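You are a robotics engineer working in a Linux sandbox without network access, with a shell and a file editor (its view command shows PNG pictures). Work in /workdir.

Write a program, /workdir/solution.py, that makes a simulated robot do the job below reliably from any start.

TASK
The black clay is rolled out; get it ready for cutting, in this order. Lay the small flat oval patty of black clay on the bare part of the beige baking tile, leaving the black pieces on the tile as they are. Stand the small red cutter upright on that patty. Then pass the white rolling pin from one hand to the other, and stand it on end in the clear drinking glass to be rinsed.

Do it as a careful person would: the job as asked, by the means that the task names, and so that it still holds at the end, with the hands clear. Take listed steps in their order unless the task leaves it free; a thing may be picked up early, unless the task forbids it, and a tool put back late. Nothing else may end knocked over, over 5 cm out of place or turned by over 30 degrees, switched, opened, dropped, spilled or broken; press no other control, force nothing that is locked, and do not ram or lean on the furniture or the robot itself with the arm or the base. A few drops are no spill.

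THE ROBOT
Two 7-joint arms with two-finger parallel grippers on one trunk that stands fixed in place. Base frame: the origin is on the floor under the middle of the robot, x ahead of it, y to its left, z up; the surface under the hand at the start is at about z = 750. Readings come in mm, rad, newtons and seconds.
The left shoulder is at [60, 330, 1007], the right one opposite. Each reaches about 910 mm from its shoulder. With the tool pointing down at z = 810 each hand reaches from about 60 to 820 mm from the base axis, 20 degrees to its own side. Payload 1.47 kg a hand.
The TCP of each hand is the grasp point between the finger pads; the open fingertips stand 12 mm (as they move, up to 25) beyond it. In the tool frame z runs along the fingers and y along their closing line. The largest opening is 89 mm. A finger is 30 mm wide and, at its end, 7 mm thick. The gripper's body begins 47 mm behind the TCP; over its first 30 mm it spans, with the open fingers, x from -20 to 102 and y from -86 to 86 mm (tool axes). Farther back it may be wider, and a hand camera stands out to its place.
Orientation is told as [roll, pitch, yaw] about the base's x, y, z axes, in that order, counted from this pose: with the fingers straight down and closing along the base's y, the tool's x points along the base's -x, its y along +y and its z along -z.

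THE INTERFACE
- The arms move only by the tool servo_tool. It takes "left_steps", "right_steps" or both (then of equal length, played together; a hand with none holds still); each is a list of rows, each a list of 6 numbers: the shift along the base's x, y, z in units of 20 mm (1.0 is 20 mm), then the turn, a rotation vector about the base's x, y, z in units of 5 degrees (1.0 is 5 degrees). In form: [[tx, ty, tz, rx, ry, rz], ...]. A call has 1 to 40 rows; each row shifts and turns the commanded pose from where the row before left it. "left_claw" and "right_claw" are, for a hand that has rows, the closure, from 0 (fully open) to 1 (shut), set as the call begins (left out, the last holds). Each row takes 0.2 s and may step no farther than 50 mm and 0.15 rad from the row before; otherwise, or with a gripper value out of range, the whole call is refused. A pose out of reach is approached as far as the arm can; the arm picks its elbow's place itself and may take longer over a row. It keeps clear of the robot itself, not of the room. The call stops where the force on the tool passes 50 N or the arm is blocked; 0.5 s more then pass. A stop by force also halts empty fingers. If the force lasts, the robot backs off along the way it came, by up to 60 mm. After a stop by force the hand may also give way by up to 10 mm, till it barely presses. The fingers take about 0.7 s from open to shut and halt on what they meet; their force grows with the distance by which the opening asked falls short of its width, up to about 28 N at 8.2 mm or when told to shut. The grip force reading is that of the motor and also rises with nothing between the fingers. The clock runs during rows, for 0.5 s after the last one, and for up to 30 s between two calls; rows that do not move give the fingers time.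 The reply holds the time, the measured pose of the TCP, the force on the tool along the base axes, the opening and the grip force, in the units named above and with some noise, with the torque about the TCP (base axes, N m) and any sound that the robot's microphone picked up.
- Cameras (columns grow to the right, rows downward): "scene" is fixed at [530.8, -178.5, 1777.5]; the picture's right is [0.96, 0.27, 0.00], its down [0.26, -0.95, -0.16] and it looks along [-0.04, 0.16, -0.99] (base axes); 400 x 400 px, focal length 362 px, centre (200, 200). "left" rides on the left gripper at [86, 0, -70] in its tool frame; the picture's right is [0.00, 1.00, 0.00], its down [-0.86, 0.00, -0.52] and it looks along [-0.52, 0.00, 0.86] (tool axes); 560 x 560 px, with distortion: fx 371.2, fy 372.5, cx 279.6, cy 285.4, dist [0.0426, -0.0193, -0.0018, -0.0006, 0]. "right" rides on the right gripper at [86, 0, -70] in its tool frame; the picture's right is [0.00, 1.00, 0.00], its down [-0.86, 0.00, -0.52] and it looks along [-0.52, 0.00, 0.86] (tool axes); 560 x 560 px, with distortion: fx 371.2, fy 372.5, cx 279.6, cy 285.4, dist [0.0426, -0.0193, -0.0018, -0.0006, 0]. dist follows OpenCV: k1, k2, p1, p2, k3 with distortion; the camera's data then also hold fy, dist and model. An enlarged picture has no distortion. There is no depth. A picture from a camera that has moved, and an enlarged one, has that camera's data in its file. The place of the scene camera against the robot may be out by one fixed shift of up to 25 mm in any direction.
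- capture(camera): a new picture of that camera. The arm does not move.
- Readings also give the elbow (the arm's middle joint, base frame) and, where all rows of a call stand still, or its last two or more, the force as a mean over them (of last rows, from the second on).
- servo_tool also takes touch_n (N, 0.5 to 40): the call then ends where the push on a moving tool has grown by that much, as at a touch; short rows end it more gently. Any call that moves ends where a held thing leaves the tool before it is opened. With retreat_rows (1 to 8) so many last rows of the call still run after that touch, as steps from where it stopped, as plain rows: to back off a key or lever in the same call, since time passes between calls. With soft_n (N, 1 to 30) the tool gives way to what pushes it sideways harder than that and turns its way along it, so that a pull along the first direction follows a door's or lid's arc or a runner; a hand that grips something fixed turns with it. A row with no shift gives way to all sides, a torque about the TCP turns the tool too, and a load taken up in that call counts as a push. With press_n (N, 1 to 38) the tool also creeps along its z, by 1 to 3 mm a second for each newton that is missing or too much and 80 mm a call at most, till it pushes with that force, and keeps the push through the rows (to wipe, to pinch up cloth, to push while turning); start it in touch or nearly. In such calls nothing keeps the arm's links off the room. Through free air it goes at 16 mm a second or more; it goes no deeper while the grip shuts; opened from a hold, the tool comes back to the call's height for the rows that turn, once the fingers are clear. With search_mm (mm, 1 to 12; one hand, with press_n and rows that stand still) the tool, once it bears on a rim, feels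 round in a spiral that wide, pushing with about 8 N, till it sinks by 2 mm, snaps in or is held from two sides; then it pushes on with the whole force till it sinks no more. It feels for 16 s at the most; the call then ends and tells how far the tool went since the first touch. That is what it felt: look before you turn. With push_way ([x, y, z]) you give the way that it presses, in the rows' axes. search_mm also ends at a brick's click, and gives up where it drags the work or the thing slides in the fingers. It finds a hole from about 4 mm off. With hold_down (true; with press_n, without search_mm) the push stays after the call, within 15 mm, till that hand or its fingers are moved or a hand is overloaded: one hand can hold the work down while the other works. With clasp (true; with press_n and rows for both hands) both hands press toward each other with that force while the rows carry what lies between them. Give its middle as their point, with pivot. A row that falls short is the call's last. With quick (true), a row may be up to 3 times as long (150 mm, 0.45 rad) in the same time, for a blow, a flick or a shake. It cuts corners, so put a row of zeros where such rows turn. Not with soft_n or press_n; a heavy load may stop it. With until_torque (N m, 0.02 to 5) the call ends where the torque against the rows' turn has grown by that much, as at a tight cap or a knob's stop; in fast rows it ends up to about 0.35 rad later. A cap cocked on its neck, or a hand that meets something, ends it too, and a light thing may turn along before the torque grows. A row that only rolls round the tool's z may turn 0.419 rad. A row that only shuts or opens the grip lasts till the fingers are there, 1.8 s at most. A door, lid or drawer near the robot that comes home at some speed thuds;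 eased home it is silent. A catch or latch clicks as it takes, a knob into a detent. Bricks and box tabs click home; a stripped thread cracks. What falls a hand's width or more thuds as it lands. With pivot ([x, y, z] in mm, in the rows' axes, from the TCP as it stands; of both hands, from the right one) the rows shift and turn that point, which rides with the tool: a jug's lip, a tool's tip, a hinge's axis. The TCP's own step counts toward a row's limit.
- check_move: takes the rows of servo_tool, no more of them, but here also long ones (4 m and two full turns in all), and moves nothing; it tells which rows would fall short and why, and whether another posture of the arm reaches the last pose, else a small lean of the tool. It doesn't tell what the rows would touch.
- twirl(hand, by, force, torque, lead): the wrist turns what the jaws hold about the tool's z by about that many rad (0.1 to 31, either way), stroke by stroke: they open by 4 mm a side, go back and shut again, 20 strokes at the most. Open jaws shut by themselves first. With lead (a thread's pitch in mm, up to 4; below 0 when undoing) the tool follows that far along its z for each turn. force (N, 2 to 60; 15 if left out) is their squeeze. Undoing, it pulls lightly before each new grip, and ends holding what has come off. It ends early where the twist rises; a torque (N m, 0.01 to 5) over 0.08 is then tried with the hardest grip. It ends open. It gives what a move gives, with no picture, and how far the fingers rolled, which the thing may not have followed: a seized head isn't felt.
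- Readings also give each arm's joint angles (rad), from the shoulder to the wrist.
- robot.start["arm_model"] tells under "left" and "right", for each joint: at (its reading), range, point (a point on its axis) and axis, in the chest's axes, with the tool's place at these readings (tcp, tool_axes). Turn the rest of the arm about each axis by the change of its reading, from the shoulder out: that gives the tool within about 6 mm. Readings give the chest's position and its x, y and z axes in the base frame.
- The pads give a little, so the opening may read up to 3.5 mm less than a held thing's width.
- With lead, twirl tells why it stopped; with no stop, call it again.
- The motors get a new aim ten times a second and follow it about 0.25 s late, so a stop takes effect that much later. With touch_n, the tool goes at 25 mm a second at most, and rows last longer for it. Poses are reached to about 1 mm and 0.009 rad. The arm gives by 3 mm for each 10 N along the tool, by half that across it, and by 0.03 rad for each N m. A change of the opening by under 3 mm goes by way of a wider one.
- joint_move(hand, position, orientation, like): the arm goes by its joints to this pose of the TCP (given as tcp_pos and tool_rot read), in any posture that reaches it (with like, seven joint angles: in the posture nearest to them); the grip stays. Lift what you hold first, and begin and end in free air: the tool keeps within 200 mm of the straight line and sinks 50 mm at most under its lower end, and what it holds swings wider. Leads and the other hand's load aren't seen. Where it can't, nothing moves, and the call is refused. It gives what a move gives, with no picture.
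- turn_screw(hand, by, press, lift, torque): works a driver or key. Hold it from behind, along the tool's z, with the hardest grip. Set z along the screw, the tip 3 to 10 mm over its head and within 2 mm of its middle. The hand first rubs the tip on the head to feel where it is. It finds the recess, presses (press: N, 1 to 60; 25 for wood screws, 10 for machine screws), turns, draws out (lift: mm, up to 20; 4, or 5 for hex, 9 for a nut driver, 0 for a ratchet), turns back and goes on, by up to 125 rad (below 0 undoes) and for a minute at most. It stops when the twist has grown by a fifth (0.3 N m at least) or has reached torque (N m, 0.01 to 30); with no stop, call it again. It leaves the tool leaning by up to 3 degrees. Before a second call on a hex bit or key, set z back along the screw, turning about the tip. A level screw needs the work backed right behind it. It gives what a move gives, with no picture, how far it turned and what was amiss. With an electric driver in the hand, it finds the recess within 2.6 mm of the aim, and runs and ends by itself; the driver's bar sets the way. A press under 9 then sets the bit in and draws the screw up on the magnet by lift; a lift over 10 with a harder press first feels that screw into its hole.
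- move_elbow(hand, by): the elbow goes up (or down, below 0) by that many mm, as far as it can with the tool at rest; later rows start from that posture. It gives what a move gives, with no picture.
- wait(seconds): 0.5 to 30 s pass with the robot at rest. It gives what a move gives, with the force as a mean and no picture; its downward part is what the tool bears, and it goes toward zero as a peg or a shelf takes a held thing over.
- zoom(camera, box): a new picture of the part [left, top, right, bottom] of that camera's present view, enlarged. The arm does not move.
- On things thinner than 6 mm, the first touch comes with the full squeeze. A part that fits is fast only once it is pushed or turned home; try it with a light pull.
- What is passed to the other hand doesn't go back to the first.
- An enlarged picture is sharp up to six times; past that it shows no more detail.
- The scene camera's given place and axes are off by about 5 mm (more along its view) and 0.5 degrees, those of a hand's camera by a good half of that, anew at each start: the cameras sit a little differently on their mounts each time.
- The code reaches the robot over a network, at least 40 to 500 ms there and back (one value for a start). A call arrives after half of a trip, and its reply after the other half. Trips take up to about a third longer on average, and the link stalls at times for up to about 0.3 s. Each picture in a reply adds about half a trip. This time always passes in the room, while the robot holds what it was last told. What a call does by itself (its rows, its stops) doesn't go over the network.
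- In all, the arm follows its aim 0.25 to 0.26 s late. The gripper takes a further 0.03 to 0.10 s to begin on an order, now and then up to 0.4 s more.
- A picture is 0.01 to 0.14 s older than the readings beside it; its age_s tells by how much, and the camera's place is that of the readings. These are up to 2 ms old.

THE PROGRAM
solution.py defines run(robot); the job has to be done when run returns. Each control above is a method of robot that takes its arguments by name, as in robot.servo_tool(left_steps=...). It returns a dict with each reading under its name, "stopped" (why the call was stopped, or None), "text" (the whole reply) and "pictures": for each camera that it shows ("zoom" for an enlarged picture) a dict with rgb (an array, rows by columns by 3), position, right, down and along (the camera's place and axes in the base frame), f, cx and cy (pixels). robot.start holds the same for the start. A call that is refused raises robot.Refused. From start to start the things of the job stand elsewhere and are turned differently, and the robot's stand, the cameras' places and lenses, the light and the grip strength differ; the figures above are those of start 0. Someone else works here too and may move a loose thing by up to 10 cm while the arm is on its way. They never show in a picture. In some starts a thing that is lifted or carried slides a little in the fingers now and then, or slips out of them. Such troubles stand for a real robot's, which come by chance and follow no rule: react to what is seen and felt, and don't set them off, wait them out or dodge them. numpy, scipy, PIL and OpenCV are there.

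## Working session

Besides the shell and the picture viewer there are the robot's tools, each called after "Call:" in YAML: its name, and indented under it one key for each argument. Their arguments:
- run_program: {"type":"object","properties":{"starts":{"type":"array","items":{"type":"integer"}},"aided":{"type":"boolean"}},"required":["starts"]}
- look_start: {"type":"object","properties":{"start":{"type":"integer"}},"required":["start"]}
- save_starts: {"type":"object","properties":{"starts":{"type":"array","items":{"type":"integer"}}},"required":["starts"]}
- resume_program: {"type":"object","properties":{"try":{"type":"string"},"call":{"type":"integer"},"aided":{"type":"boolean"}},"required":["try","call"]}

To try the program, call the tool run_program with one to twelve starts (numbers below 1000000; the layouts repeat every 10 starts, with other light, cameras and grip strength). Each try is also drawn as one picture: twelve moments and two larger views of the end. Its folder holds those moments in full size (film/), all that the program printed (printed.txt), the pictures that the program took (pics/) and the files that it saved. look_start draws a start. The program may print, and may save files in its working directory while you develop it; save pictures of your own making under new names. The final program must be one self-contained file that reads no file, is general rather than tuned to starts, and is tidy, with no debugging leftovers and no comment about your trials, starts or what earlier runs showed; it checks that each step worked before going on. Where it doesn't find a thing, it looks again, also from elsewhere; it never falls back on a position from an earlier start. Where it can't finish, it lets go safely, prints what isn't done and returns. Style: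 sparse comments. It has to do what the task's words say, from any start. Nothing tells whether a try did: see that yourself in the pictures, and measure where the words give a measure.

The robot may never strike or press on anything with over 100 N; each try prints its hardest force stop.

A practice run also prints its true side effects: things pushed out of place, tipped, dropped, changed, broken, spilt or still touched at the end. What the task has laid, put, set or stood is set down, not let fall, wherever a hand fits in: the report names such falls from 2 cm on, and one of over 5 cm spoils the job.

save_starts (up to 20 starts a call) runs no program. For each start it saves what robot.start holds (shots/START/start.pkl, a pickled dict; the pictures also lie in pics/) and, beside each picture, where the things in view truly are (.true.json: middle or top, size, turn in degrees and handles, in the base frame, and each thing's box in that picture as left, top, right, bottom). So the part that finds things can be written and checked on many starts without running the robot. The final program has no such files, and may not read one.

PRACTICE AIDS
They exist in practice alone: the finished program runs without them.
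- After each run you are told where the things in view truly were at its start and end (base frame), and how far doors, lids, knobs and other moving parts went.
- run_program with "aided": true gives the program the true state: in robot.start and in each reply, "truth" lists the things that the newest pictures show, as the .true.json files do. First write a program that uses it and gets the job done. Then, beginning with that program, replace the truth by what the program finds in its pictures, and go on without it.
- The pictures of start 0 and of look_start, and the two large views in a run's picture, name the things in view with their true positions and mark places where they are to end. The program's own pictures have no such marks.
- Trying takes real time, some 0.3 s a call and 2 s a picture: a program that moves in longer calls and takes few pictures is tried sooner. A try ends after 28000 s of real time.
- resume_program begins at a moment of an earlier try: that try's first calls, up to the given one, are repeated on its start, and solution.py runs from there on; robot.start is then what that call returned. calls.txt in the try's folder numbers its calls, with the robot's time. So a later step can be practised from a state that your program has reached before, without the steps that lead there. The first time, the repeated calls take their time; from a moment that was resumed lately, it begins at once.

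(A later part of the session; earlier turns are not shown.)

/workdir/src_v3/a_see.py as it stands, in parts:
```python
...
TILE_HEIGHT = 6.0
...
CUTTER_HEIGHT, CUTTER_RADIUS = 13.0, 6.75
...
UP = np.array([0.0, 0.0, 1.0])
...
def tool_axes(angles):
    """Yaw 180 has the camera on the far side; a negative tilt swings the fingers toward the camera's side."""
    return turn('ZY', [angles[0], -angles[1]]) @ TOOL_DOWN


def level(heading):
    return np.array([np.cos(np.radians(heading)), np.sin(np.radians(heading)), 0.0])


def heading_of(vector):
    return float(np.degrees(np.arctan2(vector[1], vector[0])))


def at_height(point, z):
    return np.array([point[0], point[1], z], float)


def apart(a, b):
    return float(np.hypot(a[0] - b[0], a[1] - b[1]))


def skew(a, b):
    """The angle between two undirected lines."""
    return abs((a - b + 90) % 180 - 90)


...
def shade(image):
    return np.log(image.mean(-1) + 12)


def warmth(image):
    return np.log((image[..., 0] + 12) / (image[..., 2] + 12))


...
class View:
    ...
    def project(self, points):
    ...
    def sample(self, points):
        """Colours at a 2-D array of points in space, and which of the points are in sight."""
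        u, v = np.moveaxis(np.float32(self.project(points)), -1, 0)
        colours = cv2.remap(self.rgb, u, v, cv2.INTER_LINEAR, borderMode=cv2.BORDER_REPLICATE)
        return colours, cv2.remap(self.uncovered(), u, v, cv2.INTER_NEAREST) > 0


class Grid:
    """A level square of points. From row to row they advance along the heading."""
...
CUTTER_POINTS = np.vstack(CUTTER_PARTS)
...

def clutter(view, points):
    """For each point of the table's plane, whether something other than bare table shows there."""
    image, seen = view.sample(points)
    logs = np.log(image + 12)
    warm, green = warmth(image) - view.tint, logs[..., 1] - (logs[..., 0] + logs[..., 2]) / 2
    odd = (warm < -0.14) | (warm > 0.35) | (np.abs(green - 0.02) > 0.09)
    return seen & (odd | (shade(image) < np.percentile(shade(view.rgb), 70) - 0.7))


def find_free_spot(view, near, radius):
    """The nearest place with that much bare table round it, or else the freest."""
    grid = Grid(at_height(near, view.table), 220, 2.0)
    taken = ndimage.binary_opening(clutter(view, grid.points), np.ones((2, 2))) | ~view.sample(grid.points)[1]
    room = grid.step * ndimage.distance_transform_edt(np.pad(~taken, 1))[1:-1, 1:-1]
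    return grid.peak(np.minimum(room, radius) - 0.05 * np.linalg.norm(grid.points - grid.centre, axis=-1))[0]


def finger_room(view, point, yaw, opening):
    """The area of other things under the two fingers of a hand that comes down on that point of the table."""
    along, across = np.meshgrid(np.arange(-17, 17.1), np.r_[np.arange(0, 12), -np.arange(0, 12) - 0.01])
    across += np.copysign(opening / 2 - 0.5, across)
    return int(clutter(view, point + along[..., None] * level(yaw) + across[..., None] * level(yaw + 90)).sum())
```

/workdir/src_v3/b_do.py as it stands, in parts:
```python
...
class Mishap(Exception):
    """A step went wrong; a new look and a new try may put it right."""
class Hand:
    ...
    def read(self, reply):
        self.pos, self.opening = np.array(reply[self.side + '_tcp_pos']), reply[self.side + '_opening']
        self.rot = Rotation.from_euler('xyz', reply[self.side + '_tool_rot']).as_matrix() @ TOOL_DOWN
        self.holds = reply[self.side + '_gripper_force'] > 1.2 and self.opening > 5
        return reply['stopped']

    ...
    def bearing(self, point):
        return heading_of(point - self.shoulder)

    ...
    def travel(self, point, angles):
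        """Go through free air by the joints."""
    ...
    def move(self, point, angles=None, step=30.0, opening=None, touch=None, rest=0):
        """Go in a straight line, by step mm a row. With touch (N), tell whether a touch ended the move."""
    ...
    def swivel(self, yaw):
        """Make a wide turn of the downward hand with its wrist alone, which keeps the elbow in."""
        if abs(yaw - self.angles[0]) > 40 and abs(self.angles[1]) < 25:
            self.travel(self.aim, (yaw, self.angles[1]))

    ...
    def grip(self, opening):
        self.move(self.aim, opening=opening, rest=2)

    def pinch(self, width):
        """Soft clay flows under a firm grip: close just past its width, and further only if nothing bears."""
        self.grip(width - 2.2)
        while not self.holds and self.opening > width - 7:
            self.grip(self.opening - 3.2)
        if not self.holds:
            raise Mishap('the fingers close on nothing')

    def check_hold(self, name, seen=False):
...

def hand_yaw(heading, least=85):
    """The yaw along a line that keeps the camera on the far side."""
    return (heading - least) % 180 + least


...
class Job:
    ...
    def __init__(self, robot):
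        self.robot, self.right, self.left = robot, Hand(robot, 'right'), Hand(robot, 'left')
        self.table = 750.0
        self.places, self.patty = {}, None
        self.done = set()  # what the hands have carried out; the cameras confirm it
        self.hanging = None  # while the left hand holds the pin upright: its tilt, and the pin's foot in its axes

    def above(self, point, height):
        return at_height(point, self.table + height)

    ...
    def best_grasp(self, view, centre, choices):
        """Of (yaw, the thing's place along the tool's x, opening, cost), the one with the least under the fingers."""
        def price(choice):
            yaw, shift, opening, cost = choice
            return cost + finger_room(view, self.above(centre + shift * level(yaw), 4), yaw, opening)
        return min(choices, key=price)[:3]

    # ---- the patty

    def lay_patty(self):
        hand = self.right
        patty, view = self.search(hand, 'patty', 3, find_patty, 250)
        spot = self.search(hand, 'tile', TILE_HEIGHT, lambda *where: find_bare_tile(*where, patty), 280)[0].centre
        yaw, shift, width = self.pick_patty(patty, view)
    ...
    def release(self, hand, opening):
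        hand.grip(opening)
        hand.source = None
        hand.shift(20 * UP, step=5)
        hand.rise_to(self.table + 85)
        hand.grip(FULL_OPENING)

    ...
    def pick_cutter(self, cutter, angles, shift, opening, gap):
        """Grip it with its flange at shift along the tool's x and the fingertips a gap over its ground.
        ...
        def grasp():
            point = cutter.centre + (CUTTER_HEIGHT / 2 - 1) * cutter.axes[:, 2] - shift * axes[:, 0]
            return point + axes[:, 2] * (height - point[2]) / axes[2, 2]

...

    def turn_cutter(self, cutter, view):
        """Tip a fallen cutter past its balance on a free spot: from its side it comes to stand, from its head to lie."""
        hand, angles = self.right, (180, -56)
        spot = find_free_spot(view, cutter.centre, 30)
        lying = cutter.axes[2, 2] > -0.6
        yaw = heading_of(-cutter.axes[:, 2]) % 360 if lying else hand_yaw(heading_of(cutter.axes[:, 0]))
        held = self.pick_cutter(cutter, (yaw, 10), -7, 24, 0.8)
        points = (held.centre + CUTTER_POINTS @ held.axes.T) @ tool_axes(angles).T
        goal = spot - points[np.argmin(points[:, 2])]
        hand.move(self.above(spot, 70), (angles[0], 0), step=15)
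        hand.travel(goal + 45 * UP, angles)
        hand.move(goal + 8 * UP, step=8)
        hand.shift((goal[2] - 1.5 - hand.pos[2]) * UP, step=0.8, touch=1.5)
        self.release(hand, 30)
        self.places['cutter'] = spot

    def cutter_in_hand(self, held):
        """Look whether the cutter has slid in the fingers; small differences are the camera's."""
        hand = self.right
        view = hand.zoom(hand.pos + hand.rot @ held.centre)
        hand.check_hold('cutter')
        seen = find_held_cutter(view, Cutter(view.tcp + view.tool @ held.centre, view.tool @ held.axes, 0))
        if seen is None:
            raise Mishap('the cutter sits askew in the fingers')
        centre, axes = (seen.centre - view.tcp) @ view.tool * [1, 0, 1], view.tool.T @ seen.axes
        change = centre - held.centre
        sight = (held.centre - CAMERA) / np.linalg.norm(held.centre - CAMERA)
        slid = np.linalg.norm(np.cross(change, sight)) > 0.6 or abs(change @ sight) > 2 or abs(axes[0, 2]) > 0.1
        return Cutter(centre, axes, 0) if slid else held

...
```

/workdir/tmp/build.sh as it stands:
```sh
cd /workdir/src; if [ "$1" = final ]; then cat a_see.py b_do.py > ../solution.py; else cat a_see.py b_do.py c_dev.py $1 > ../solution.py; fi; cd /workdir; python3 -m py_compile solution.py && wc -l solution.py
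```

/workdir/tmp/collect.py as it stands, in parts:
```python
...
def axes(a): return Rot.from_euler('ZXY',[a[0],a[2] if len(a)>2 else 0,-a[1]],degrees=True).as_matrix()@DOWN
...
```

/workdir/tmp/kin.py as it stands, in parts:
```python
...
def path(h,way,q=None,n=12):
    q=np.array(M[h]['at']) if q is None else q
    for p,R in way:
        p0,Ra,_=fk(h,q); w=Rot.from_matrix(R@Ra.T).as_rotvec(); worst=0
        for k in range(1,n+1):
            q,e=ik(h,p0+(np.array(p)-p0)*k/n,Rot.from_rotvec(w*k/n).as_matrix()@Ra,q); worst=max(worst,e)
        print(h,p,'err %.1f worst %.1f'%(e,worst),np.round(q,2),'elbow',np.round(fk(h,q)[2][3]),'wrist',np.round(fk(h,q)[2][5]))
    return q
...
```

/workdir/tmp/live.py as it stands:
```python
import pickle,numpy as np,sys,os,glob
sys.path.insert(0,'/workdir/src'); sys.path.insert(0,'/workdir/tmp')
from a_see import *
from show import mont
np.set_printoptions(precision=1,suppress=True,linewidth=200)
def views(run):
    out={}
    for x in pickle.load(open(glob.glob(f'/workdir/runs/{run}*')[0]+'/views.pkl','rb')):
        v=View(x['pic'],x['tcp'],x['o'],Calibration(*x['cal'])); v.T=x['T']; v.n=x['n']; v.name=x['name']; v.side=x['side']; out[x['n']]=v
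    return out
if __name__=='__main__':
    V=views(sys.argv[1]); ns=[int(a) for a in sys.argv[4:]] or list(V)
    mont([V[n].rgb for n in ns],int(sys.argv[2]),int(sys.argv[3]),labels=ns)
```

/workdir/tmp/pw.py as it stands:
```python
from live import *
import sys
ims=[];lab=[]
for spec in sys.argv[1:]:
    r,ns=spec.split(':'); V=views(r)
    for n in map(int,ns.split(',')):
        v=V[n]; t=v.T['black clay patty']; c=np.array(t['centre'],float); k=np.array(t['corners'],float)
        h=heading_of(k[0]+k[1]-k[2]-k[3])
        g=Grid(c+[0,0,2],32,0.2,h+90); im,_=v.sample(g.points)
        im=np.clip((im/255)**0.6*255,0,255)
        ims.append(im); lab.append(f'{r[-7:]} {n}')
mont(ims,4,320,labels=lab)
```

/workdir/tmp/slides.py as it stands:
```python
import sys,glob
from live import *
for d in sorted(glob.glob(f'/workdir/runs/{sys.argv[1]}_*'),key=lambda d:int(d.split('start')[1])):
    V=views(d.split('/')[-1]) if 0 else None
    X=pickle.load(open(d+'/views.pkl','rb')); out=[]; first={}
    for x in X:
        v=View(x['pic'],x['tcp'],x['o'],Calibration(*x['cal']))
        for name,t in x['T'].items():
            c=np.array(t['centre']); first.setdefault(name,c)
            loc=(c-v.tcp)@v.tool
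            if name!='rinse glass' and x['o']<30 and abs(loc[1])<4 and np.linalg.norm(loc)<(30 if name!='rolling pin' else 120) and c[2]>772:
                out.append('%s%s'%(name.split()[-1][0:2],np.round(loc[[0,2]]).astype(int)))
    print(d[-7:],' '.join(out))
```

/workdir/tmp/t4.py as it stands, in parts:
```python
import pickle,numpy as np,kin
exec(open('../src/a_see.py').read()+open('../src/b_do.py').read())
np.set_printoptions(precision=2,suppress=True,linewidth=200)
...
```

View /workdir/runs/024_start45/film.png

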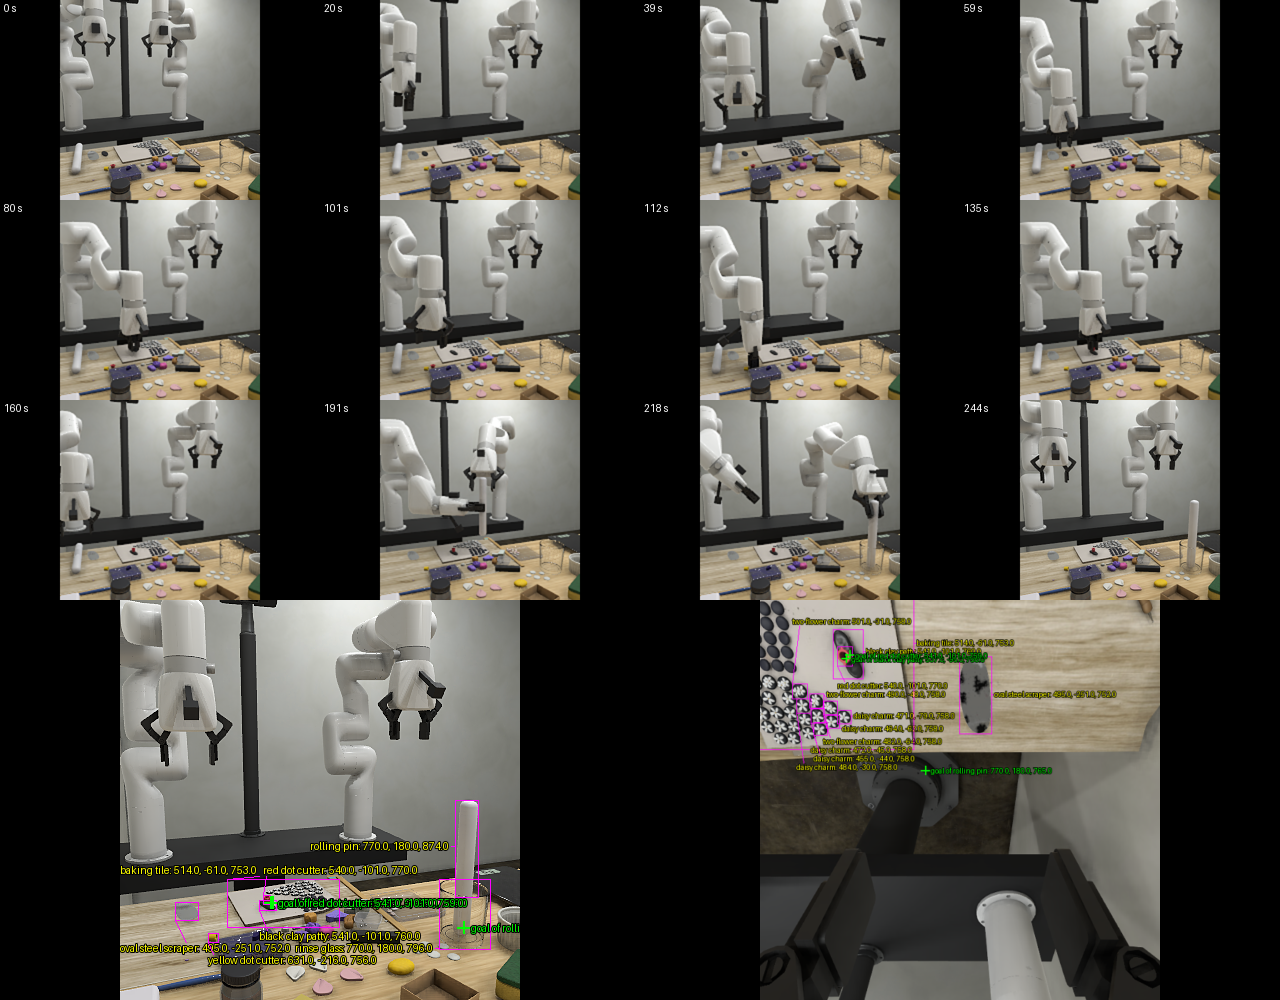

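```bash
cd /workdir && sed -n 55,75p runs/024_start45/log.txt | cut -c1-150; for d in runs/024*; do awk '/best_grasp/{c++} c==1' $d/log.txt | grep -E "servo r" | grep -m1 -B2 -E " o(1[5-9]|2[0-4])\." | awk '{printf "%s %s %s | ", $(NF>9?7:7), $8, $9} END{print ""}'; done; cd tmp; python3 slides.py 024; python3 pw.py 024_start45:41 024_start45:$(grep -B1 -m1 "find_bare_tile.*" ../runs/024_start45/log.txt >/dev/null; awk '/lay_patty None/{f=1} f&&/capture/{print $1; exit}' ../runs/024_start45/log.txt)
```

```text
  * best_grasp (190.09, 0, 31)
37 joint r [ 496.7 -206.7  845.4] o88.6 f0.1 e-314 
38 servo r [ 496.  -207.4  845. ] o30.8 f0.1 e-314 
39 servo r [ 495.9 -207.4  804.4] o30.8 f0.1 e-314 
41 capture right
  * find_patty [ 496.6 -207.4  753. ]/-171
42 servo r [ 497.1 -207.7  790.8] o30.8 f0.0 e-317 
43 servo r [ 496.6 -207.8  789.8] o30.8 f0.0 e-317 
44 servo r [ 496.4 -207.5  776.9] o30.8 f0.0 e-314 
45 servo r [ 495.4 -207.1  775.4] o24.7 f0.1 e-314 stopped in row 3 (right hand): the held thing left the tool; the commanded pose is now the
46 servo r [ 495.3 -207.2  775.3] o21.3 f0.1 e-314 
47 servo r [ 495.7 -207.2  775.4] o18.5 f0.5 e-314  patty[ 497 -207  753] tNone
48 servo r [ 495.6 -207.2  775.3] o16.5 f4.4 e-313  patty[ 497 -207  754] tNone
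49 servo r [ 496.8 -207.1  810.2] o16.5 f3.6 e-316  patty[ 498 -207  788] tNone
50 servo r [ 490.7 -108.1  816. ] o16.5 f4.1 e-292  patty[ 492 -108  794] tNone
51 wait right patty[ 492 -109  794] tNone
52 capture right
  * shows_held_patty True
  * find_bare_tile [541.9 -92.4 756. ]/42
53 servo r [540.7 -99.5 795.5] o16.5 f4.1 e-284  patty[542 -99 774] tNone
54 servo r [539.9 -99.9 782.5] o16.5 f4.4 e-281  patty[ 541 -100  761] tNone
789.9] o30.6 f0.1 | 776.3] o30.6 f0.2 | 776.4] o20.6 f2.9 | 
790.6] o30.8 f0.0 | 776.2] o30.8 f0.0 | 776.4] o20.7 f1.4 | 
791.1] o30.7 f0.1 | 777.4] o30.7 f0.1 | 777.5] o20.8 f2.0 | 
789.8] o30.7 f0.1 | 777.3] o30.7 f0.0 | 777.4] o20.3 f2.1 | 
790.2] o30.6 f0.1 | 775.2] o30.6 f0.0 | 775.3] o20.6 f2.9 | 
789.8] o30.8 f0.0 | 776.9] o30.8 f0.0 | 775.4] o24.7 f0.1 | 
789.9] o30.7 f0.0 | 776.1] o30.7 f0.1 | 776.3] o20.9 f2.5 | 
789.9] o30.7 f0.0 | 776.5] o30.7 f0.0 | 776.6] o20.8 f1.6 | 
790. ] o31.2 | 775.5] o31.2 f0.1 | 775.7] o20.6 f2.4 | 
790.1] o30.9 f0.2 | 776.9] o30.9 f0.1 | 777. ] o20.5 | 
start40 pa[-1 24] cu[ 3 21] cu[ 3 21] cu[ 2 21] cu[ 3 21] pi[-51  75] pi[-51  75]
start41 pa[ 0 24] cu[ 4 21] cu[ 4 21] cu[ 4 21] cu[ 4 21] pi[-47  72] pi[-47  71]
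start42 pa[ 0 25] cu[ 3 22] cu[ 3 22] cu[ 4 21] cu[ 4 22] pi[-47  74] pi[-46  73]
start43 pa[-1 24] cu[ 3 20] cu[ 3 20] cu[ 3 20] cu[ 3 19] pi[-49  75] pi[-50  75]
start44 pa[ 0 22] cu[ 3 21] cu[ 3 21] cu[ 4 22] cu[ 4 21] pi[-47  74] pi[-46  74]
start45 pa[ 1 22] cu[ 3 22] cu[ 3 22] cu[ 2 21] cu[ 3 22] pi[-46  70] pi[-46  70]
start46 pa[-1 24] cu[ 3 22] cu[ 3 22] cu[ 4 22] cu[ 4 22] pi[-48  72] pi[-47  72]
start47 pa[ 0 24] cu[ 2 21] cu[ 2 21] cu[ 2 21] cu[ 2 21] pi[-48  72] pi[-47  73]
start48 pa[-1 23] cu[ 4 22] cu[ 4 22] cu[ 4 21] cu[ 3 21] pi[-48  72] pi[-48  72]
start49 pa[ 2 24] cu[ 3 20] cu[ 3 20] cu[ 4 19] cu[ 3 19] pi[-46  75] pi[-46  74]
```

```bash
cd /workdir && python3 - <<'E'
p='src/b_do.py'; s=open(p).read()
def rep(a,b,n=1):
    global s
    assert s.count(a)==n,(a,s.count(a))
    s=s.replace(a,b)
rep("""        self.grip(width - 2.2)
        while not self.holds and self.opening > width - 7:
            self.grip(self.opening - 3.2)
        if not self.holds:
            raise Mishap('the fingers close on nothing')
""","""        for depth in (2.2, 5.3, 8.4):
            self.grip(width - depth)
            if self.holds:
                return
        raise Mishap('the fingers close on nothing')
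""")
rep("""        def price(choice):
            yaw, shift, opening, cost = choice
            return cost + finger_room(view, self.above(centre + shift * level(yaw), 4), yaw, opening)
        return min(choices, key=price)[:3]
""","""        def price(choice):
            yaw, shift, opening, cost = choice
            point = self.above(centre + shift * level(yaw), 4 + TILE_HEIGHT * on_tile)
            repeats = sum(apart(point, old) < 3 and skew(yaw, old_yaw) < 6 for old, old_yaw in self.grasps)
            return cost + 150 * repeats + finger_room(view, point, yaw, opening, on_tile)

        on_tile = lies_on_tile(view, centre)
        yaw, shift, opening, _ = min(choices, key=price)
        self.grasps.append((centre + shift * level(yaw), yaw))
        return yaw, shift, opening
""")
rep('''the one with the least under the fingers."""''','''a new one with little under the fingers."""''')
rep("self.places, self.patty = {}, None","self.places, self.grasps, self.patty = {}, [], None")
rep("""            point = cutter.centre + (CUTTER_HEIGHT / 2 - 1) * cutter.axes[:, 2] - shift * axes[:, 0]
""","""            point = cutter.centre + axes @ (flange_of(cutter) @ axes * [1, 0, 1] - [shift, 0, 0])
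""")
old=s[s.index("    def turn_cutter"):s.index("    def cutter_in_hand")]
rep(old,'''    def turn_cutter(self, cutter, view):
        """Tip a fallen cutter past its balance on a free spot: from its side it comes to stand, from its head to lie.

        Where the fingers have no room for the grip that this takes, it is first only moved there.
        """
        hand, tipping = self.right, -7
        spot = find_free_spot(view, np.maximum(cutter.centre, [500, -300, 0]), 32)
        lying = cutter.axes[2, 2] > -0.6
        foot = heading_of(-cutter.axes[:, 2]) % 360 if lying else hand_yaw(heading_of(cutter.axes[:, 0]))
        choices = [(hand_yaw(foot + off), shift, 24, 30 + abs(shift)) for off in (0, 90) for shift in (0, -10, 10)]
        choices += [(foot, tipping, 24, 0)] * (60 < foot < 330)
        yaw, shift, opening = self.best_grasp(view, cutter.centre + flange_of(cutter) / 2, choices)
        if shift == tipping:
            tilt, angles = 10, (180 + hand.bearing(spot), -56)
        else:
            tilt, angles = 0, (np.clip((yaw + 180 - foot) % 360, 85, 280), 0)
        held = self.pick_cutter(cutter, (yaw, tilt), shift, opening, 1.2)
        points = (held.centre + CUTTER_POINTS @ held.axes.T) @ tool_axes(angles).T
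        goal = spot - points[np.argmin(points[:, 2])]
        hand.swivel(angles[0])
        hand.move(self.above(spot, 70), (angles[0], 0), step=15)
        hand.travel(goal + 45 * UP, angles)
        hand.move(goal + 8 * UP, step=8)
        hand.shift((goal[2] - 1.5 - hand.pos[2]) * UP, step=0.8, touch=1.5)
        self.release(hand, 30)
        self.places['cutter'] = spot

''')
rep('''def hand_yaw(''','''def flange_of(cutter):
    return (CUTTER_HEIGHT / 2 - 1) * cutter.axes[:, 2]


def hand_yaw(''')
open(p,'w').write(s)

p='src/a_see.py'; s=open(p).read()
old=s[s.index("def clutter("):s.index("def find_free_spot")]
rep(old,'''def lies_on_tile(view, point):
    """Whether the ground round a small thing is the tile, which is less warm in colour than the table."""
    image = view.sample(np.array([[point + radius * level(a) for a in range(0, 360, 10)] for radius in (15, 19)]))[0]
    bright = shade(image) > np.percentile(shade(image), 80) - 0.4
    return np.mean(warmth(image[bright]) < view.tint - 0.1) > 0.75


def clutter(view, points, on_tile=False):
    """For each point of the table's or the tile's plane, whether something stands out of it there."""
    image, seen = view.sample(points)
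    logs = np.log(image + 12)
    warm, green = warmth(image) - view.tint, logs[..., 1] - (logs[..., 0] + logs[..., 2]) / 2
    odd = ((warm < -0.14) & (not on_tile)) | (warm > 0.35) | (np.abs(green - 0.02) > 0.09)
    return seen & (odd | (shade(image) < np.percentile(shade(view.rgb), 70) - 0.7))


''')
rep("def finger_room(view, point, yaw, opening):","def finger_room(view, point, yaw, opening, on_tile):")
rep("comes down on that point of the table.","comes down on that point.")
rep("across[..., None] * level(yaw + 90)).sum())","across[..., None] * level(yaw + 90), on_tile).sum())")
open(p,'w').write(s)
E
cd tmp && cat > lt.py <<'E'
from live import *
import glob,os
for d in sorted(glob.glob('/workdir/runs/024_*'))+sorted(glob.glob('/workdir/runs/021_*')):
    V=views(os.path.basename(d)); out=[]
    for n,v in V.items():
        if v.name!='right' or v.tcp[2]<880 or n<30: continue
        for k in ('black clay patty','red dot cutter','rolling pin'):
            c=np.array(v.T[k]['centre'],float)
            if np.abs(v.project(c)-280).max()<130 and c[2]<775:
                r=lies_on_tile(v,c); truth=c[2]>{'b':757,'r':760}.get(k[0]) and k!='rolling pin'
                out.append(k.split()[-1][:2]+('+' if r else '-')+('' if r==truth else '!!'))
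                if r: out[-1]+='%d'%clutter(v,Grid(v.T['black clay patty']['centre']+np.array([0,30,-3]),12,1).points,True).sum()
    print(d[-7:],*out[:16])
E
python3 lt.py
```

```text
start40 pa- pa- pa+0 pa+0 cu- pi+!!0 pa+0 cu+0 pa+0 cu+0 pi+!!0 pa+0 cu+0 pa+0 cu+0
start41 pa- pa+0 pa+0 cu- pa+0 cu+0 pa+0 cu+0 pi+!!0 pa+0 cu+0 pa+0 cu+0
start42 pa- pa+0 pa+0 cu- pi+!!0 pa+0 cu+0 pa+0 cu+0 pi+!!7 pa+0 cu+0 pa+0 cu+0
start43 pa- pa- pa+0 pa+0 cu- pa+0 cu+0 pa+0 cu+0 pi+!!43 pa+0 cu+0 pa+0 cu+0
start44 pa- pa- pa+0 pa+0 cu- pa+0 cu+0 pa+0 cu+0 pi+!!36 pa+0 cu+0 pa+0 cu+0
start45 pa- pa+0 pa+0 cu- pa+0 cu+0 pa+0 cu+0 pi+!!14 pa+0 cu+0 pa+0 cu+0
start46 pa- pa+0 pa+0 cu- pa+0 cu+0 pa+0 cu+0 pi+!!43 pa+0 cu+0 pa+0 cu+0
start47 pa- pa+0 pa+0 cu- pi+!!0 pa+0 cu+0 pa+0 cu+0 pi+!!6 pa+0 cu+0 pa+0 cu+0
start48 pa- pa+0 pa+0 cu- pi+!!0 pa+0 cu+0 pa+0 cu+0 pi+!!0 pa+0 cu+0 pa+0 cu+0
start49 pa- pa+0 cu- pi+!!0 pa+0 cu+0 pa+0 cu+0 pi+!!3 pa+0 cu+0 pa+0 cu+0
start34 pa- pa+22 pa+29 pa+61 cu- pa+31 pa+52 cu- pa+29 pa+51 cu- pa+31 pa+54 cu- pa+30 pa+51
start37 pa- pa+51 pa+0 pa+0 pa+0 pa+0 cu- pi+!!0 pa+0 pa+0 pa+0 cu- pi+!!0 pa+0 pa+0 pa+0
```

```bash
cd /workdir && python3 - <<'E'
p='src/a_see.py'; s=open(p).read()
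def rep(a,b,n=1):
    global s
    assert s.count(a)==n,(a,s.count(a))
    s=s.replace(a,b)
rep("""for radius in (15, 19)]))[0]
    bright = shade(image) > np.percentile(shade(image), 80) - 0.4
    return np.mean(warmth(image[bright]) < view.tint - 0.1) > 0.75
""","""for radius in (20, 25)]))[0]
    bright = ~blackish(view, image)
    return np.sum(bright & (warmth(image) < view.tint - 0.1)) > 0.72 * bright.sum()
""")
rep("return seen & (odd | (shade(image) < np.percentile(shade(view.rgb), 70) - 0.7))","return seen & (odd | blackish(view, image))")
rep("def lies_on_tile(","""def blackish(view, image):
    return shade(image) < np.percentile(shade(view.rgb), 70) - 0.7


def lies_on_tile(""")
rep("the ground round a small thing","the ground round a thing")
open(p,'w').write(s)
E
cd tmp; python3 lt.py
cat > ../src/f2.py <<'E'

# fault injection
def drop(hand, at, yaw, tilt, height):
    hand.swivel(yaw)
    hand.move(at_height(at, hand.aim[2]), (yaw, 0), step=15)
    if tilt: hand.travel(at_height(at, height + 30), (yaw, tilt))
    hand.move(at_height(at, height), step=15)
    hand.grip(hand.opening + 8); hand.move(hand.aim, rest=4); hand.source = None
    print('  # injected drop', file=_log)
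    raise Mishap('injected drop')
_count = {}
def once(name, n=1):
    _count[name] = _count.get(name, 0) + 1
    return _count[name] <= n
_sc = Job.set_cutter
def set_cutter(s, held):
    if once('cutter'):
        g = s.places['glass']; p = s.patty.centre
        if g[1] > 300 and g[0] > 780: drop(s.right, p + [-10, -14, 0], 150, -45, 797)      # 7
        if g[1] > 350: drop(s.right, p + [0, -9, 0], 190, 0, 815)      # 6
        if g[1] > 300: drop(s.right, p + [-30, -60, 0], 200, -70, 800)      # 2
        drop(s.right, s.places['cutter'] + [-45, 14, 0], 130, -50, 785)
    return _sc(s, held)
Job.set_cutter = set_cutter
def rinse_pin(s): raise SystemExit
Job.rinse_pin = rinse_pin
_run2 = run
def run(robot):
    try: _run2(robot)
    except SystemExit: print('reached the pin')
E
sh build.sh f2.py
```

```text
start40 pa- pa- pa+0 pa+0 cu- pi- pa+0 cu+0 pa+0 cu+0 pi- pa+0 cu+0 pa+0 cu+0
start41 pa- pa+0 pa+0 cu- pa+0 cu+0 pa+0 cu+0 pi- pa+0 cu+0 pa+0 cu+0
start42 pa- pa+0 pa+0 cu- pi- pa+0 cu+0 pa+0 cu+0 pi- pa+0 cu+0 pa+0 cu+0
start43 pa- pa- pa+0 pa+0 cu- pa+0 cu+0 pa+0 cu+0 pi- pa+0 cu+0 pa+0 cu+0
start44 pa- pa- pa+0 pa+0 cu- pa+0 cu+0 pa+0 cu+0 pi- pa+0 cu+0 pa+0 cu+0
start45 pa- pa+0 pa+0 cu- pa+0 cu+0 pa+0 cu+0 pi- pa+0 cu+0 pa+0 cu+0
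start46 pa- pa+0 pa+0 cu- pa+0 cu+0 pa+0 cu+0 pi- pa+0 cu+0 pa+0 cu+0
start47 pa- pa+0 pa+0 cu- pi- pa+0 cu+0 pa+0 cu+0 pi- pa+0 cu+0 pa+0 cu+0
start48 pa- pa+0 pa+0 cu- pi- pa+0 cu+0 pa+0 cu+0 pi- pa+0 cu+0 pa+0 cu+0
start49 pa- pa+0 cu- pi- pa+0 cu+0 pa+0 cu+0 pi- pa+0 cu+0 pa+0 cu+0
start34 pa- pa+22 pa+29 pa+61 cu- pa+31 pa+52 cu- pa+29 pa+51 cu- pa+31 pa+54 cu- pa+30 pa+51
start37 pa- pa+51 pa+0 pa+0 pa+0 pa+0 cu- pi- pa+0 pa+0 pa+0 cu- pi- pa+0 pa+0 pa+0
1232 solution.py
```

Call:
run_program:
  starts: [34,37,36,32]
  aided: true

```text
start 34: the program ran to its end; ended at 393 s after 253 calls; force stops 0; side effects: none; picture: runs/025_start34/film.png
truly, at the start (base frame, mm): black clay patty middle [396.0, -207.0, 753.0]; baking tile top [437.0, -95.0, 756.0], turned -90.0 degrees; red dot cutter middle [524.0, -193.0, 756.0], turned -90.0 degrees; rolling pin middle [475.0, -324.0, 764.0], turned -2.0 degrees; rinse glass middle [670.0, 180.0, 796.0], turned -90.0 degrees; oval steel scraper middle [395.0, -251.0, 752.0], turned 8.0 degrees; yellow dot cutter middle [531.0, -216.0, 756.0], turned -105.0 degrees; daisy charm middle [371.0, -79.0, 758.0], turned -90.0 degrees; daisy charm middle [391.0, 27.0, 758.0], turned -90.0 degrees; daisy charm middle [374.0, 24.0, 758.0], turned -90.0 degrees; two-flower charm middle [382.0, -64.0, 758.0], turned -150.0 degrees; daisy charm middle [356.0, 24.0, 758.0], turned -90.0 degrees; two-flower charm middle [409.0, 21.0, 758.0], turned -160.0 degrees; daisy charm middle [392.0, 10.0, 758.0], turned -90.0 degrees; daisy charm middle [364.0, -62.0, 758.0], turned -90.0 degrees; daisy charm middle [375.0, 6.0, 758.0], turned -90.0 degrees
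truly, at the end (base frame, mm): black clay patty middle [440.0, -100.0, 759.0]; baking tile top [437.0, -95.0, 756.0], turned -90.0 degrees; red dot cutter middle [437.0, -100.0, 770.0], turned -125.0 degrees; rolling pin middle [475.0, -324.0, 764.0], turned -2.0 degrees; rinse glass middle [670.0, 180.0, 796.0], turned -90.0 degrees; baking tile middle [414.0, -61.0, 753.0], turned -90.0 degrees; two-flower charm middle [382.0, -64.0, 758.0], turned -150.0 degrees; daisy charm middle [371.0, -79.0, 758.0], turned -90.0 degrees; plain black clay disc middle [442.0, -30.0, 758.0]; two-flower charm middle [390.0, -48.0, 758.0], turned -60.0 degrees; plain black clay disc middle [456.0, -31.0, 758.0]; plain black clay disc middle [470.0, -34.0, 758.0]; plain black clay disc middle [427.0, -28.0, 758.0]; two-flower charm middle [401.0, -31.0, 758.0], turned -100.0 degrees; plain black clay disc middle [484.0, -34.0, 758.0]; daisy charm middle [364.0, -62.0, 758.0], turned -90.0 degrees
truly, parts that move: clay scale tare button slides from 0 (shut) to 2 (open) mm: -0 at the start, -0 to -0 on the way, -0 at the end; UV lamp start key slides from 0 (shut) to 2 (open) mm: -0 at the start, -0 to -0 on the way, -0 at the end
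Trouble: injected drop
Trouble: the cutter is not where it was
reached the pin

start 37: the program ran to its end; ended at 266 s after 224 calls; force stops 0; side effects: none; picture: runs/025_start37/film.png
truly, at the start (base frame, mm): black clay patty middle [496.0, -257.0, 753.0]; baking tile top [537.0, -145.0, 756.0], turned -90.0 degrees; red dot cutter middle [624.0, -243.0, 756.0], turned -90.0 degrees; rolling pin middle [580.0, -320.0, 764.0], turned -90.0 degrees; rinse glass middle [808.0, 326.0, 796.0], turned -10.0 degrees; daisy charm middle [456.0, -25.0, 758.0], turned -90.0 degrees; daisy charm middle [441.0, -37.0, 758.0], turned -90.0 degrees; daisy charm middle [474.0, -26.0, 758.0], turned -90.0 degrees; daisy charm middle [457.0, -44.0, 758.0], turned -90.0 degrees; daisy charm middle [491.0, -23.0, 758.0], turned -90.0 degrees; daisy charm middle [442.0, -55.0, 758.0], turned -90.0 degrees; daisy charm middle [475.0, -44.0, 758.0], turned -90.0 degrees; daisy charm middle [458.0, -61.0, 758.0], turned -90.0 degrees; daisy charm middle [492.0, -40.0, 758.0], turned -90.0 degrees; two-flower charm middle [509.0, -29.0, 758.0], turned -160.0 degrees; daisy charm middle [475.0, -61.0, 758.0], turned -90.0 degrees
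truly, at the end (base frame, mm): black clay patty middle [540.0, -147.0, 759.0]; baking tile top [537.0, -145.0, 756.0], turned -90.0 degrees; red dot cutter middle [549.0, -171.0, 762.0], turned -30.0 degrees; rolling pin middle [580.0, -320.0, 764.0], turned -90.0 degrees; rinse glass middle [808.0, 326.0, 796.0], turned -10.0 degrees; oval steel scraper middle [495.0, -301.0, 752.0], turned 8.0 degrees; daisy charm middle [471.0, -129.0, 758.0], turned -90.0 degrees; two-flower charm middle [482.0, -114.0, 758.0], turned -150.0 degrees; daisy charm middle [464.0, -112.0, 758.0], turned -90.0 degrees; two-flower charm middle [490.0, -98.0, 758.0], turned -60.0 degrees; daisy charm middle [472.0, -95.0, 758.0], turned -90.0 degrees; daisy charm middle [455.0, -94.0, 758.0], turned -90.0 degrees; baking tile middle [514.0, -111.0, 753.0], turned -90.0 degrees; daisy charm middle [484.0, -80.0, 758.0], turned -90.0 degrees; daisy charm middle [467.0, -78.0, 758.0], turned -90.0 degrees; two-flower charm middle [501.0, -81.0, 758.0], turned -100.0 degrees
truly, parts that move: clay scale tare button slides from 0 (shut) to 2 (open) mm: -0 at the start, -0 to -0 on the way, -0 at the end
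Trouble: injected drop
Trouble: something is in the way of the fingers
Trouble: something is in the way of the fingers
Trouble: something is in the way of the fingers
Trouble: something is in the way of the fingers
Trouble: something is in the way of the fingers
Trouble: something is in the way of the fingers
Not done: lay the patty on the tile; stand the cutter on the patty; pass the rolling pin over and stand it in the glass

start 36: the program ran to its end; ended at 329 s after 277 calls; force stops 0; side effects: cutter red tipped; red dot cutter was let fall 3 cm into its place; picture: runs/025_start36/film.png
truly, at the start (base frame, mm): black clay patty middle [396.0, -207.0, 753.0]; baking tile top [437.0, -95.0, 756.0], turned -90.0 degrees; red dot cutter middle [524.0, -193.0, 756.0], turned -90.0 degrees; rolling pin middle [430.0, -307.0, 764.0], turned -5.0 degrees; rinse glass middle [704.0, 373.0, 796.0], turned 178.0 degrees; oval steel scraper middle [395.0, -251.0, 752.0], turned 8.0 degrees; daisy charm middle [391.0, 27.0, 758.0], turned -90.0 degrees; daisy charm middle [374.0, 24.0, 758.0], turned -90.0 degrees; daisy charm middle [356.0, 24.0, 758.0], turned -90.0 degrees; two-flower charm middle [409.0, 21.0, 758.0], turned -160.0 degrees; daisy charm middle [392.0, 10.0, 758.0], turned -90.0 degrees; daisy charm middle [375.0, 6.0, 758.0], turned -90.0 degrees; daisy charm middle [341.0, 13.0, 758.0], turned -90.0 degrees; daisy charm middle [357.0, 6.0, 758.0], turned -90.0 degrees; two-flower charm middle [411.0, 2.0, 758.0], turned -80.0 degrees; plain black clay disc middle [433.0, 15.0, 758.0]
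truly, at the end (base frame, mm): black clay patty middle [440.0, -100.0, 759.0]; baking tile top [437.0, -95.0, 756.0], turned -90.0 degrees; red dot cutter middle [444.0, -117.0, 762.0], turned 13.0 degrees; rolling pin middle [430.0, -307.0, 764.0], turned -5.0 degrees; rinse glass middle [704.0, 373.0, 796.0], turned 178.0 degrees; yellow dot cutter middle [531.0, -216.0, 756.0], turned -105.0 degrees; dark purple clay offcut middle [586.0, -153.0, 775.0]; oval steel scraper middle [395.0, -251.0, 752.0], turned 8.0 degrees; lilac clay crumb middle [578.0, -260.0, 751.0], turned -90.0 degrees; wrapped purple clay block middle [592.0, -161.0, 760.0], turned -86.0 degrees; white clay offcut middle [540.0, -92.0, 754.0]; daisy charm middle [371.0, -79.0, 758.0], turned -90.0 degrees; resin brush middle [645.0, -270.0, 755.0], turned 88.0 degrees; orange ring cutter middle [562.0, -386.0, 755.0], turned -90.0 degrees; ball stylus middle [520.0, -403.0, 755.0], turned 41.0 degrees; baking tile middle [414.0, -61.0, 753.0], turned -90.0 degrees
truly, parts that move: clay scale tare button slides from 0 (shut) to 2 (open) mm: -0 at the start, -0 to -0 on the way, -0 at the end; UV lamp start key slides from 0 (shut) to 2 (open) mm: -0 at the start, -0 to -0 on the way, -0 at the end
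Trouble: injected drop
Trouble: the patty was not found
Trouble: the patty was not found
Trouble: the patty was not found
Trouble: the patty was not found
Trouble: the patty is not where it was
Trouble: the patty is not where it was
Not done: lay the patty on the tile; stand the cutter on the patty; pass the rolling pin over and stand it in the glass

start 32: the program ran to its end; ended at 233 s after 140 calls; force stops 0; side effects: none; picture: runs/025_start32/film.png
truly, at the start (base frame, mm): black clay patty middle [396.0, -257.0, 753.0]; baking tile top [437.0, -145.0, 756.0], turned -90.0 degrees; red dot cutter middle [524.0, -243.0, 756.0], turned -90.0 degrees; rolling pin middle [480.0, -320.0, 764.0], turned -90.0 degrees; rinse glass middle [707.0, 321.0, 796.0], turned 5.0 degrees; daisy charm middle [391.0, -23.0, 758.0], turned -90.0 degrees; daisy charm middle [374.0, -26.0, 758.0], turned -90.0 degrees; two-flower charm middle [409.0, -29.0, 758.0], turned -160.0 degrees; daisy charm middle [356.0, -26.0, 758.0], turned -90.0 degrees; daisy charm middle [392.0, -40.0, 758.0], turned -90.0 degrees; daisy charm middle [375.0, -44.0, 758.0], turned -90.0 degrees; plain black clay disc middle [433.0, -35.0, 758.0]; two-flower charm middle [411.0, -48.0, 758.0], turned -80.0 degrees; daisy charm middle [357.0, -44.0, 758.0], turned -90.0 degrees; daisy charm middle [341.0, -37.0, 758.0], turned -90.0 degrees; plain black clay disc middle [456.0, -21.0, 758.0]
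truly, at the end (base frame, mm): black clay patty middle [440.0, -150.0, 759.0]; baking tile top [437.0, -145.0, 756.0], turned -90.0 degrees; red dot cutter middle [440.0, -150.0, 769.0], turned 5.0 degrees; rolling pin middle [480.0, -320.0, 764.0], turned -90.0 degrees; rinse glass middle [707.0, 321.0, 796.0], turned 5.0 degrees; baking tile middle [414.0, -111.0, 753.0], turned -90.0 degrees; two-flower charm middle [382.0, -114.0, 758.0], turned -150.0 degrees; plain black clay disc middle [456.0, -81.0, 758.0]; plain black clay disc middle [442.0, -80.0, 758.0]; plain black clay disc middle [470.0, -84.0, 758.0]; daisy charm middle [371.0, -129.0, 758.0], turned -90.0 degrees; two-flower charm middle [390.0, -98.0, 758.0], turned -60.0 degrees; plain black clay disc middle [427.0, -78.0, 758.0]; plain black clay disc middle [484.0, -84.0, 758.0]; two-flower charm middle [401.0, -81.0, 758.0], turned -100.0 degrees; plain black clay disc middle [456.0, -66.0, 758.0]
truly, parts that move: clay scale tare button slides from 0 (shut) to 2 (open) mm: -0 at the start, -0 to -0 on the way, -0 at the end
Trouble: stopped in row 1 (right hand): the arm was blocked (arm near the robot's body); the commanded pose is now the measured one
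reached the pin
```

```bash
cd /workdir; sed -n '/injected drop/,$p' runs/025_start34/log.txt | grep -vE "capture|zoom right$|find_bare|next_step" | cut -c1-150 | sed -n '1,200p' | awk '!/joint r .* o(8|2)/ || /t[0-9]/' | head -120
```

```text
  # injected drop
88 servo r [ 477.2 -179.6  833.6] o21.3 f0.1 e-291 
  * find_patty [439.9 -99.9 759.4]/-162
  * find_red_spot [ 498.2 -209.8  759.4] a201
  * find_cutter C[ 497.9 -209.1  757.8] t71 e36 m0.18
  * find_free_spot [ 518.  -177.1  750.4]
  * best_grasp (200.65, 0, 24)
102 servo r [ 497.6 -209.7  840.8] o24.2 f0.0 e-314 
103 servo r [ 498.  -208.6  795.1] o24.2 f0.0 e-315 
  * follow_cutter None
  ! pick_cutter Mishap('the cutter is not where it was')
  ! turn_cutter Mishap('the cutter is not where it was')
106 servo r [ 497.4 -209.1  836.3] o24.2 f0.0 e-314 
  * find_patty [439.9 -99.9 759.4]/-162
  * find_red_spot [ 498.3 -209.7  759.4] a193
  * find_cutter C[ 497.7 -209.   757.7] t71 e40 m0.17
  * find_free_spot [ 500.  -249.   750.4]
  * best_grasp (110.87, 10, 24)
120 servo r [ 495.7 -204.7  840.6] o24.2 f0.1 e-313 
121 servo r [ 495.3 -204.9  794.2] o24.2 f0.0 e-315 
  * follow_cutter C[ 497.5 -208.5  756.8] t71 e34 m0.21
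124 servo r [ 496.6 -204.5  790.4] o24.2 f0.0 e-314 
125 servo r [ 495.8 -203.6  779.4] o24.2 f0.1 e-313 
126 servo r [ 495.8 -203.9  776.6] o24.2 f0.0 e-314 
127 servo r [ 495.9 -204.   776.6] o15.8 f0.1 e-314 
128 servo r [ 495.9 -204.   776.6] o13.4 f12.4 e-314  cutter[ 498 -209  757] t69
129 servo r [ 496.1 -204.1  810.4] o13.4 f13.4 e-315  cutter[ 498 -209  791] t69
  * pick_cutter C[ 4.8  0.  19.8] t109 e77 m0.00
130 joint r [ 495.9 -203.8  810.5] o13.4 f13.2 e-317  cutter[ 501 -204  791] t69
131 servo r [ 499.3 -249.7  820.9] o13.1 f12.0 e-323  cutter[ 504 -250  802] t62
132 joint r [ 497.4 -249.3  821.8] o13.1 f12.7 e-320  cutter[ 502 -249  803] t62
133 servo r [ 496.5 -248.9  783.8] o13.1 f12.3 e-320  cutter[ 502 -249  765] t62
134 servo r [ 496.7 -248.9  776.1] o13.1 f11.9 e-319 stopped in row 11 (right hand): the force on the tool changed by as much as was asked; the cutter
135 servo r [ 496.7 -248.9  776.1] o30.5 f0.0 e-319  cutter[ 504 -254  756] t86
136 servo r [ 496.9 -247.8  796.2] o30.5 f0.1 e-320 
137 servo r [ 497.1 -248.4  834.9] o30.5 f0.0 e-318 
138 servo r [ 496.9 -248.1  834.8] o88.7 f0.1 e-318 
  * turn_cutter None
  * find_patty [ 440.  -100.   759.4]/-162
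  * find_red_spot [ 505.3 -254.1  759.4] a201
  * find_cutter C[ 504. -254.  757.] t87 e80 m0.11
  * find_free_spot [ 542.  -254.   750.4]
  * best_grasp (170.93, -7, 24)
152 servo r [ 519.5 -256.5  840.4] o23.7 f0.0 e-320 
153 servo r [ 520.5 -257.6  797.6] o23.7 f0.0 e-316 
  * follow_cutter C[ 503.9 -254.1  756.8] t86 e79 m0.07
156 servo r [ 520.1 -256.2  792.4] o23.7 f0.1 e-316 
157 servo r [ 518.8 -255.4  779.7] o23.7 f0.0 e-319 
158 servo r [ 520.7 -256.9  778.8] o23.7 f0.1 e-319 
159 servo r [ 520.7 -256.9  778.8] o16.9 f0.0 e-319 
160 servo r [ 520.7 -256.9  779. ] o15.1 f21.8 e-322  cutter[ 504 -253  756] t86
161 servo r [ 521.2 -257.9  810.2] o15.1 f22.0 e-320  cutter[ 505 -254  787] t86
  * pick_cutter C[-13.   -0.   24.8] t103 e95 m0.00
162 servo r [ 541.9 -253.8  820.7] o15.1 f22.0 e-320  cutter[ 529 -255  795] t76
163 joint r [ 527.5 -256.4  827.4] o10.9 f6.6 e-319  cutter[ 543 -254  803] t47
164 servo r [ 527.3 -257.6  790.5] o10.9 f6.8 e-317  cutter[ 542 -255  766] t47
165 servo r [ 526.3 -256.3  782.3] o10.9 f6.4 e-317 stopped in row 12 (right hand): the force on the tool changed by as much as was asked; the cutter[
166 servo r [ 526.3 -256.2  782.2] o29.5 f0.0 e-314  cutter[ 549 -264  756] t86
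167 servo r [ 526.9 -256.1  801.5] o29.5 f0.1 e-316 
168 servo r [ 526.5 -255.3  834.8] o29.5 f0.0 e-318 
169 servo r [ 526.4 -255.4  834.6] o88.7 f0.0 e-318 
  * turn_cutter None
  * find_patty [ 440.  -100.   759.4]/-161
  * find_red_spot [ 549.6 -263.8  759.4] a190
  * find_cutter C[ 548.4 -263.8  756.7] t88 e86 m0.20
  * find_free_spot [ 586.4 -263.8  750.4]
  * best_grasp (173.75, -7, 24)
183 servo r [ 564.4 -265.7  840.3] o23.4 f0.0 e-326 
184 servo r [ 564.6 -265.   796.8] o23.4 f0.0 e-322 
  * follow_cutter C[ 548.5 -263.9  757.2] t86 e86 m0.08
187 servo r [ 565.3 -266.1  792.7] o23.4 f0.2 e-323 
188 servo r [ 565.6 -265.5  779.7] o23.4 f0.0 e-322 
189 servo r [ 564.4 -265.9  779.2] o23.4 f0.1 e-322 
190 servo r [ 564.4 -265.9  779.2] o16.6 f0.0 e-322 
191 servo r [ 564.4 -265.9  779.2] o14.3 f14.6 e-322  cutter[ 548 -264  756] t86
192 servo r [ 564.  -265.8  810.6] o14.3 f14.9 e-322  cutter[ 548 -264  788] t86
  * pick_cutter C[-12.   -0.   24.4] t104 e79 m0.00
193 servo r [ 586.4 -263.8  821.8] o14.3 f14.6 e-322  cutter[ 575 -265  797] t75
194 joint r [ 570.6 -265.3  826.6] o13.6 f14.4 e-323  cutter[ 584 -263  803] t23
195 servo r [ 571.7 -265.2  789.7] o13.6 f14.2 e-321  cutter[ 585 -263  766] t23
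196 servo r [ 570.8 -265.2  781.7] o13.6 f14.0 e-317  cutter[ 584 -263  758] t23
197 servo r [ 570.7 -265.2  780.9] o29.7 f0.0 e-318  cutter[ 582 -265  757] t11
198 servo r [ 571.  -266.5  800.5] o29.7 f0.1 e-318 
199 servo r [ 570.3 -266.3  835.7] o29.7 f0.0 e-320 
200 servo r [ 570.4 -266.3  836.7] o89.2 f0.1 e-319 
  * turn_cutter None
  * find_patty [ 440.1 -100.   759.4]/-162
  * find_red_spot [ 581.9 -265.5  759.4] a199
  * find_cutter C[ 582.  -264.6  757.8] t12 e144 m0.10
  * best_grasp (144.49, 4, 24)
214 servo r [ 579.3 -262.8  840. ] o23.8 f0.1 e-324 
215 servo r [ 579.5 -263.3  797. ] o23.8 f0.1 e-322 
  * follow_cutter C[ 582.  -264.9  757.7] t11 e146 m0.06
218 servo r [ 579.4 -263.   792. ] o23.8 f0.1 e-321 
219 servo r [ 579.5 -263.3  778.2] o23.8 f0.2 e-323 
220 servo r [ 579.7 -263.2  778.4] o23.8 f0.0 e-323 
221 servo r [ 579.5 -263.2  779.5] o16.3 f0.0 e-325 
222 servo r [ 579.5 -263.2  779.6] o13.7 f14.7 e-325 
223 servo r [ 580.8 -262.1  809.6] o13.7 f14.5 e-323  cutter[ 583 -264  787] t11
  * pick_cutter C[ 3.1 -0.  21.9] t169 e178 m0.00
224 joint r [ 579.2 -262.7  809.7] o13.7 f14.9 e-324  cutter[ 582 -262  788] t11
225 servo r [ 410.6 -108.8  815.8] o13.2 f14.5 e-296  cutter[ 414 -108  794] t11
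226 wait right cutter[ 414 -108  795] t11
  * find_patty [ 439.8 -100.   759.4]/-162
  * find_held_cutter C[ 412.3 -108.   793.6] t9 e39 m0.06
  * cutter_in_hand C[ 1.6 -0.  22.8] t171 e159 m0.00
230 servo r [ 442.2 -100.   807.7] o13.2 f13.2 e-284  cutter[ 442 -100  786] t19
  * find_held_cutter C[ 440.5 -100.4  784.9] t16 e39 m0.10
  * cutter_in_hand C[ 1.7 -0.  22.8] t172 e160 m0.00
233 servo r [ 441.  -100.5  798.1] o13.2 f13.7 e-286  cutter[ 441 -100  776] t18
  * find_held_cutter C[ 440.4 -100.6  775.8] t15 e39 m0.03
  * cutter_in_hand C[ 2.2 -0.  22.2] t172 e160 m0.00
236 servo r [439.6 -99.7 793.5] o13.2 f13.9 e-284  cutter[440 -99 772] t18
237 servo r [440.4 -99.2 794.8] o13.2 f13.7 e-284  cutter[441 -99 773] t18
238 servo r [440.6 -99.3 793.6] o13.2 f14.0 e-284  cutter[441 -99 772] t18
239 servo r [440.6 -99.3 793.6] o21.3 f0.0 e-284  cutter[ 437 -100  770] t4
240 servo r [441.  -98.9 813.3] o21.3 f0.1 e-286 
241 servo r [441.  -98.5 835.7] o21.3 f0.0 e-290 
242 servo r [440.7 -98.8 835.7] o88.9 f0.1 e-290 
  * set_cutter None
```

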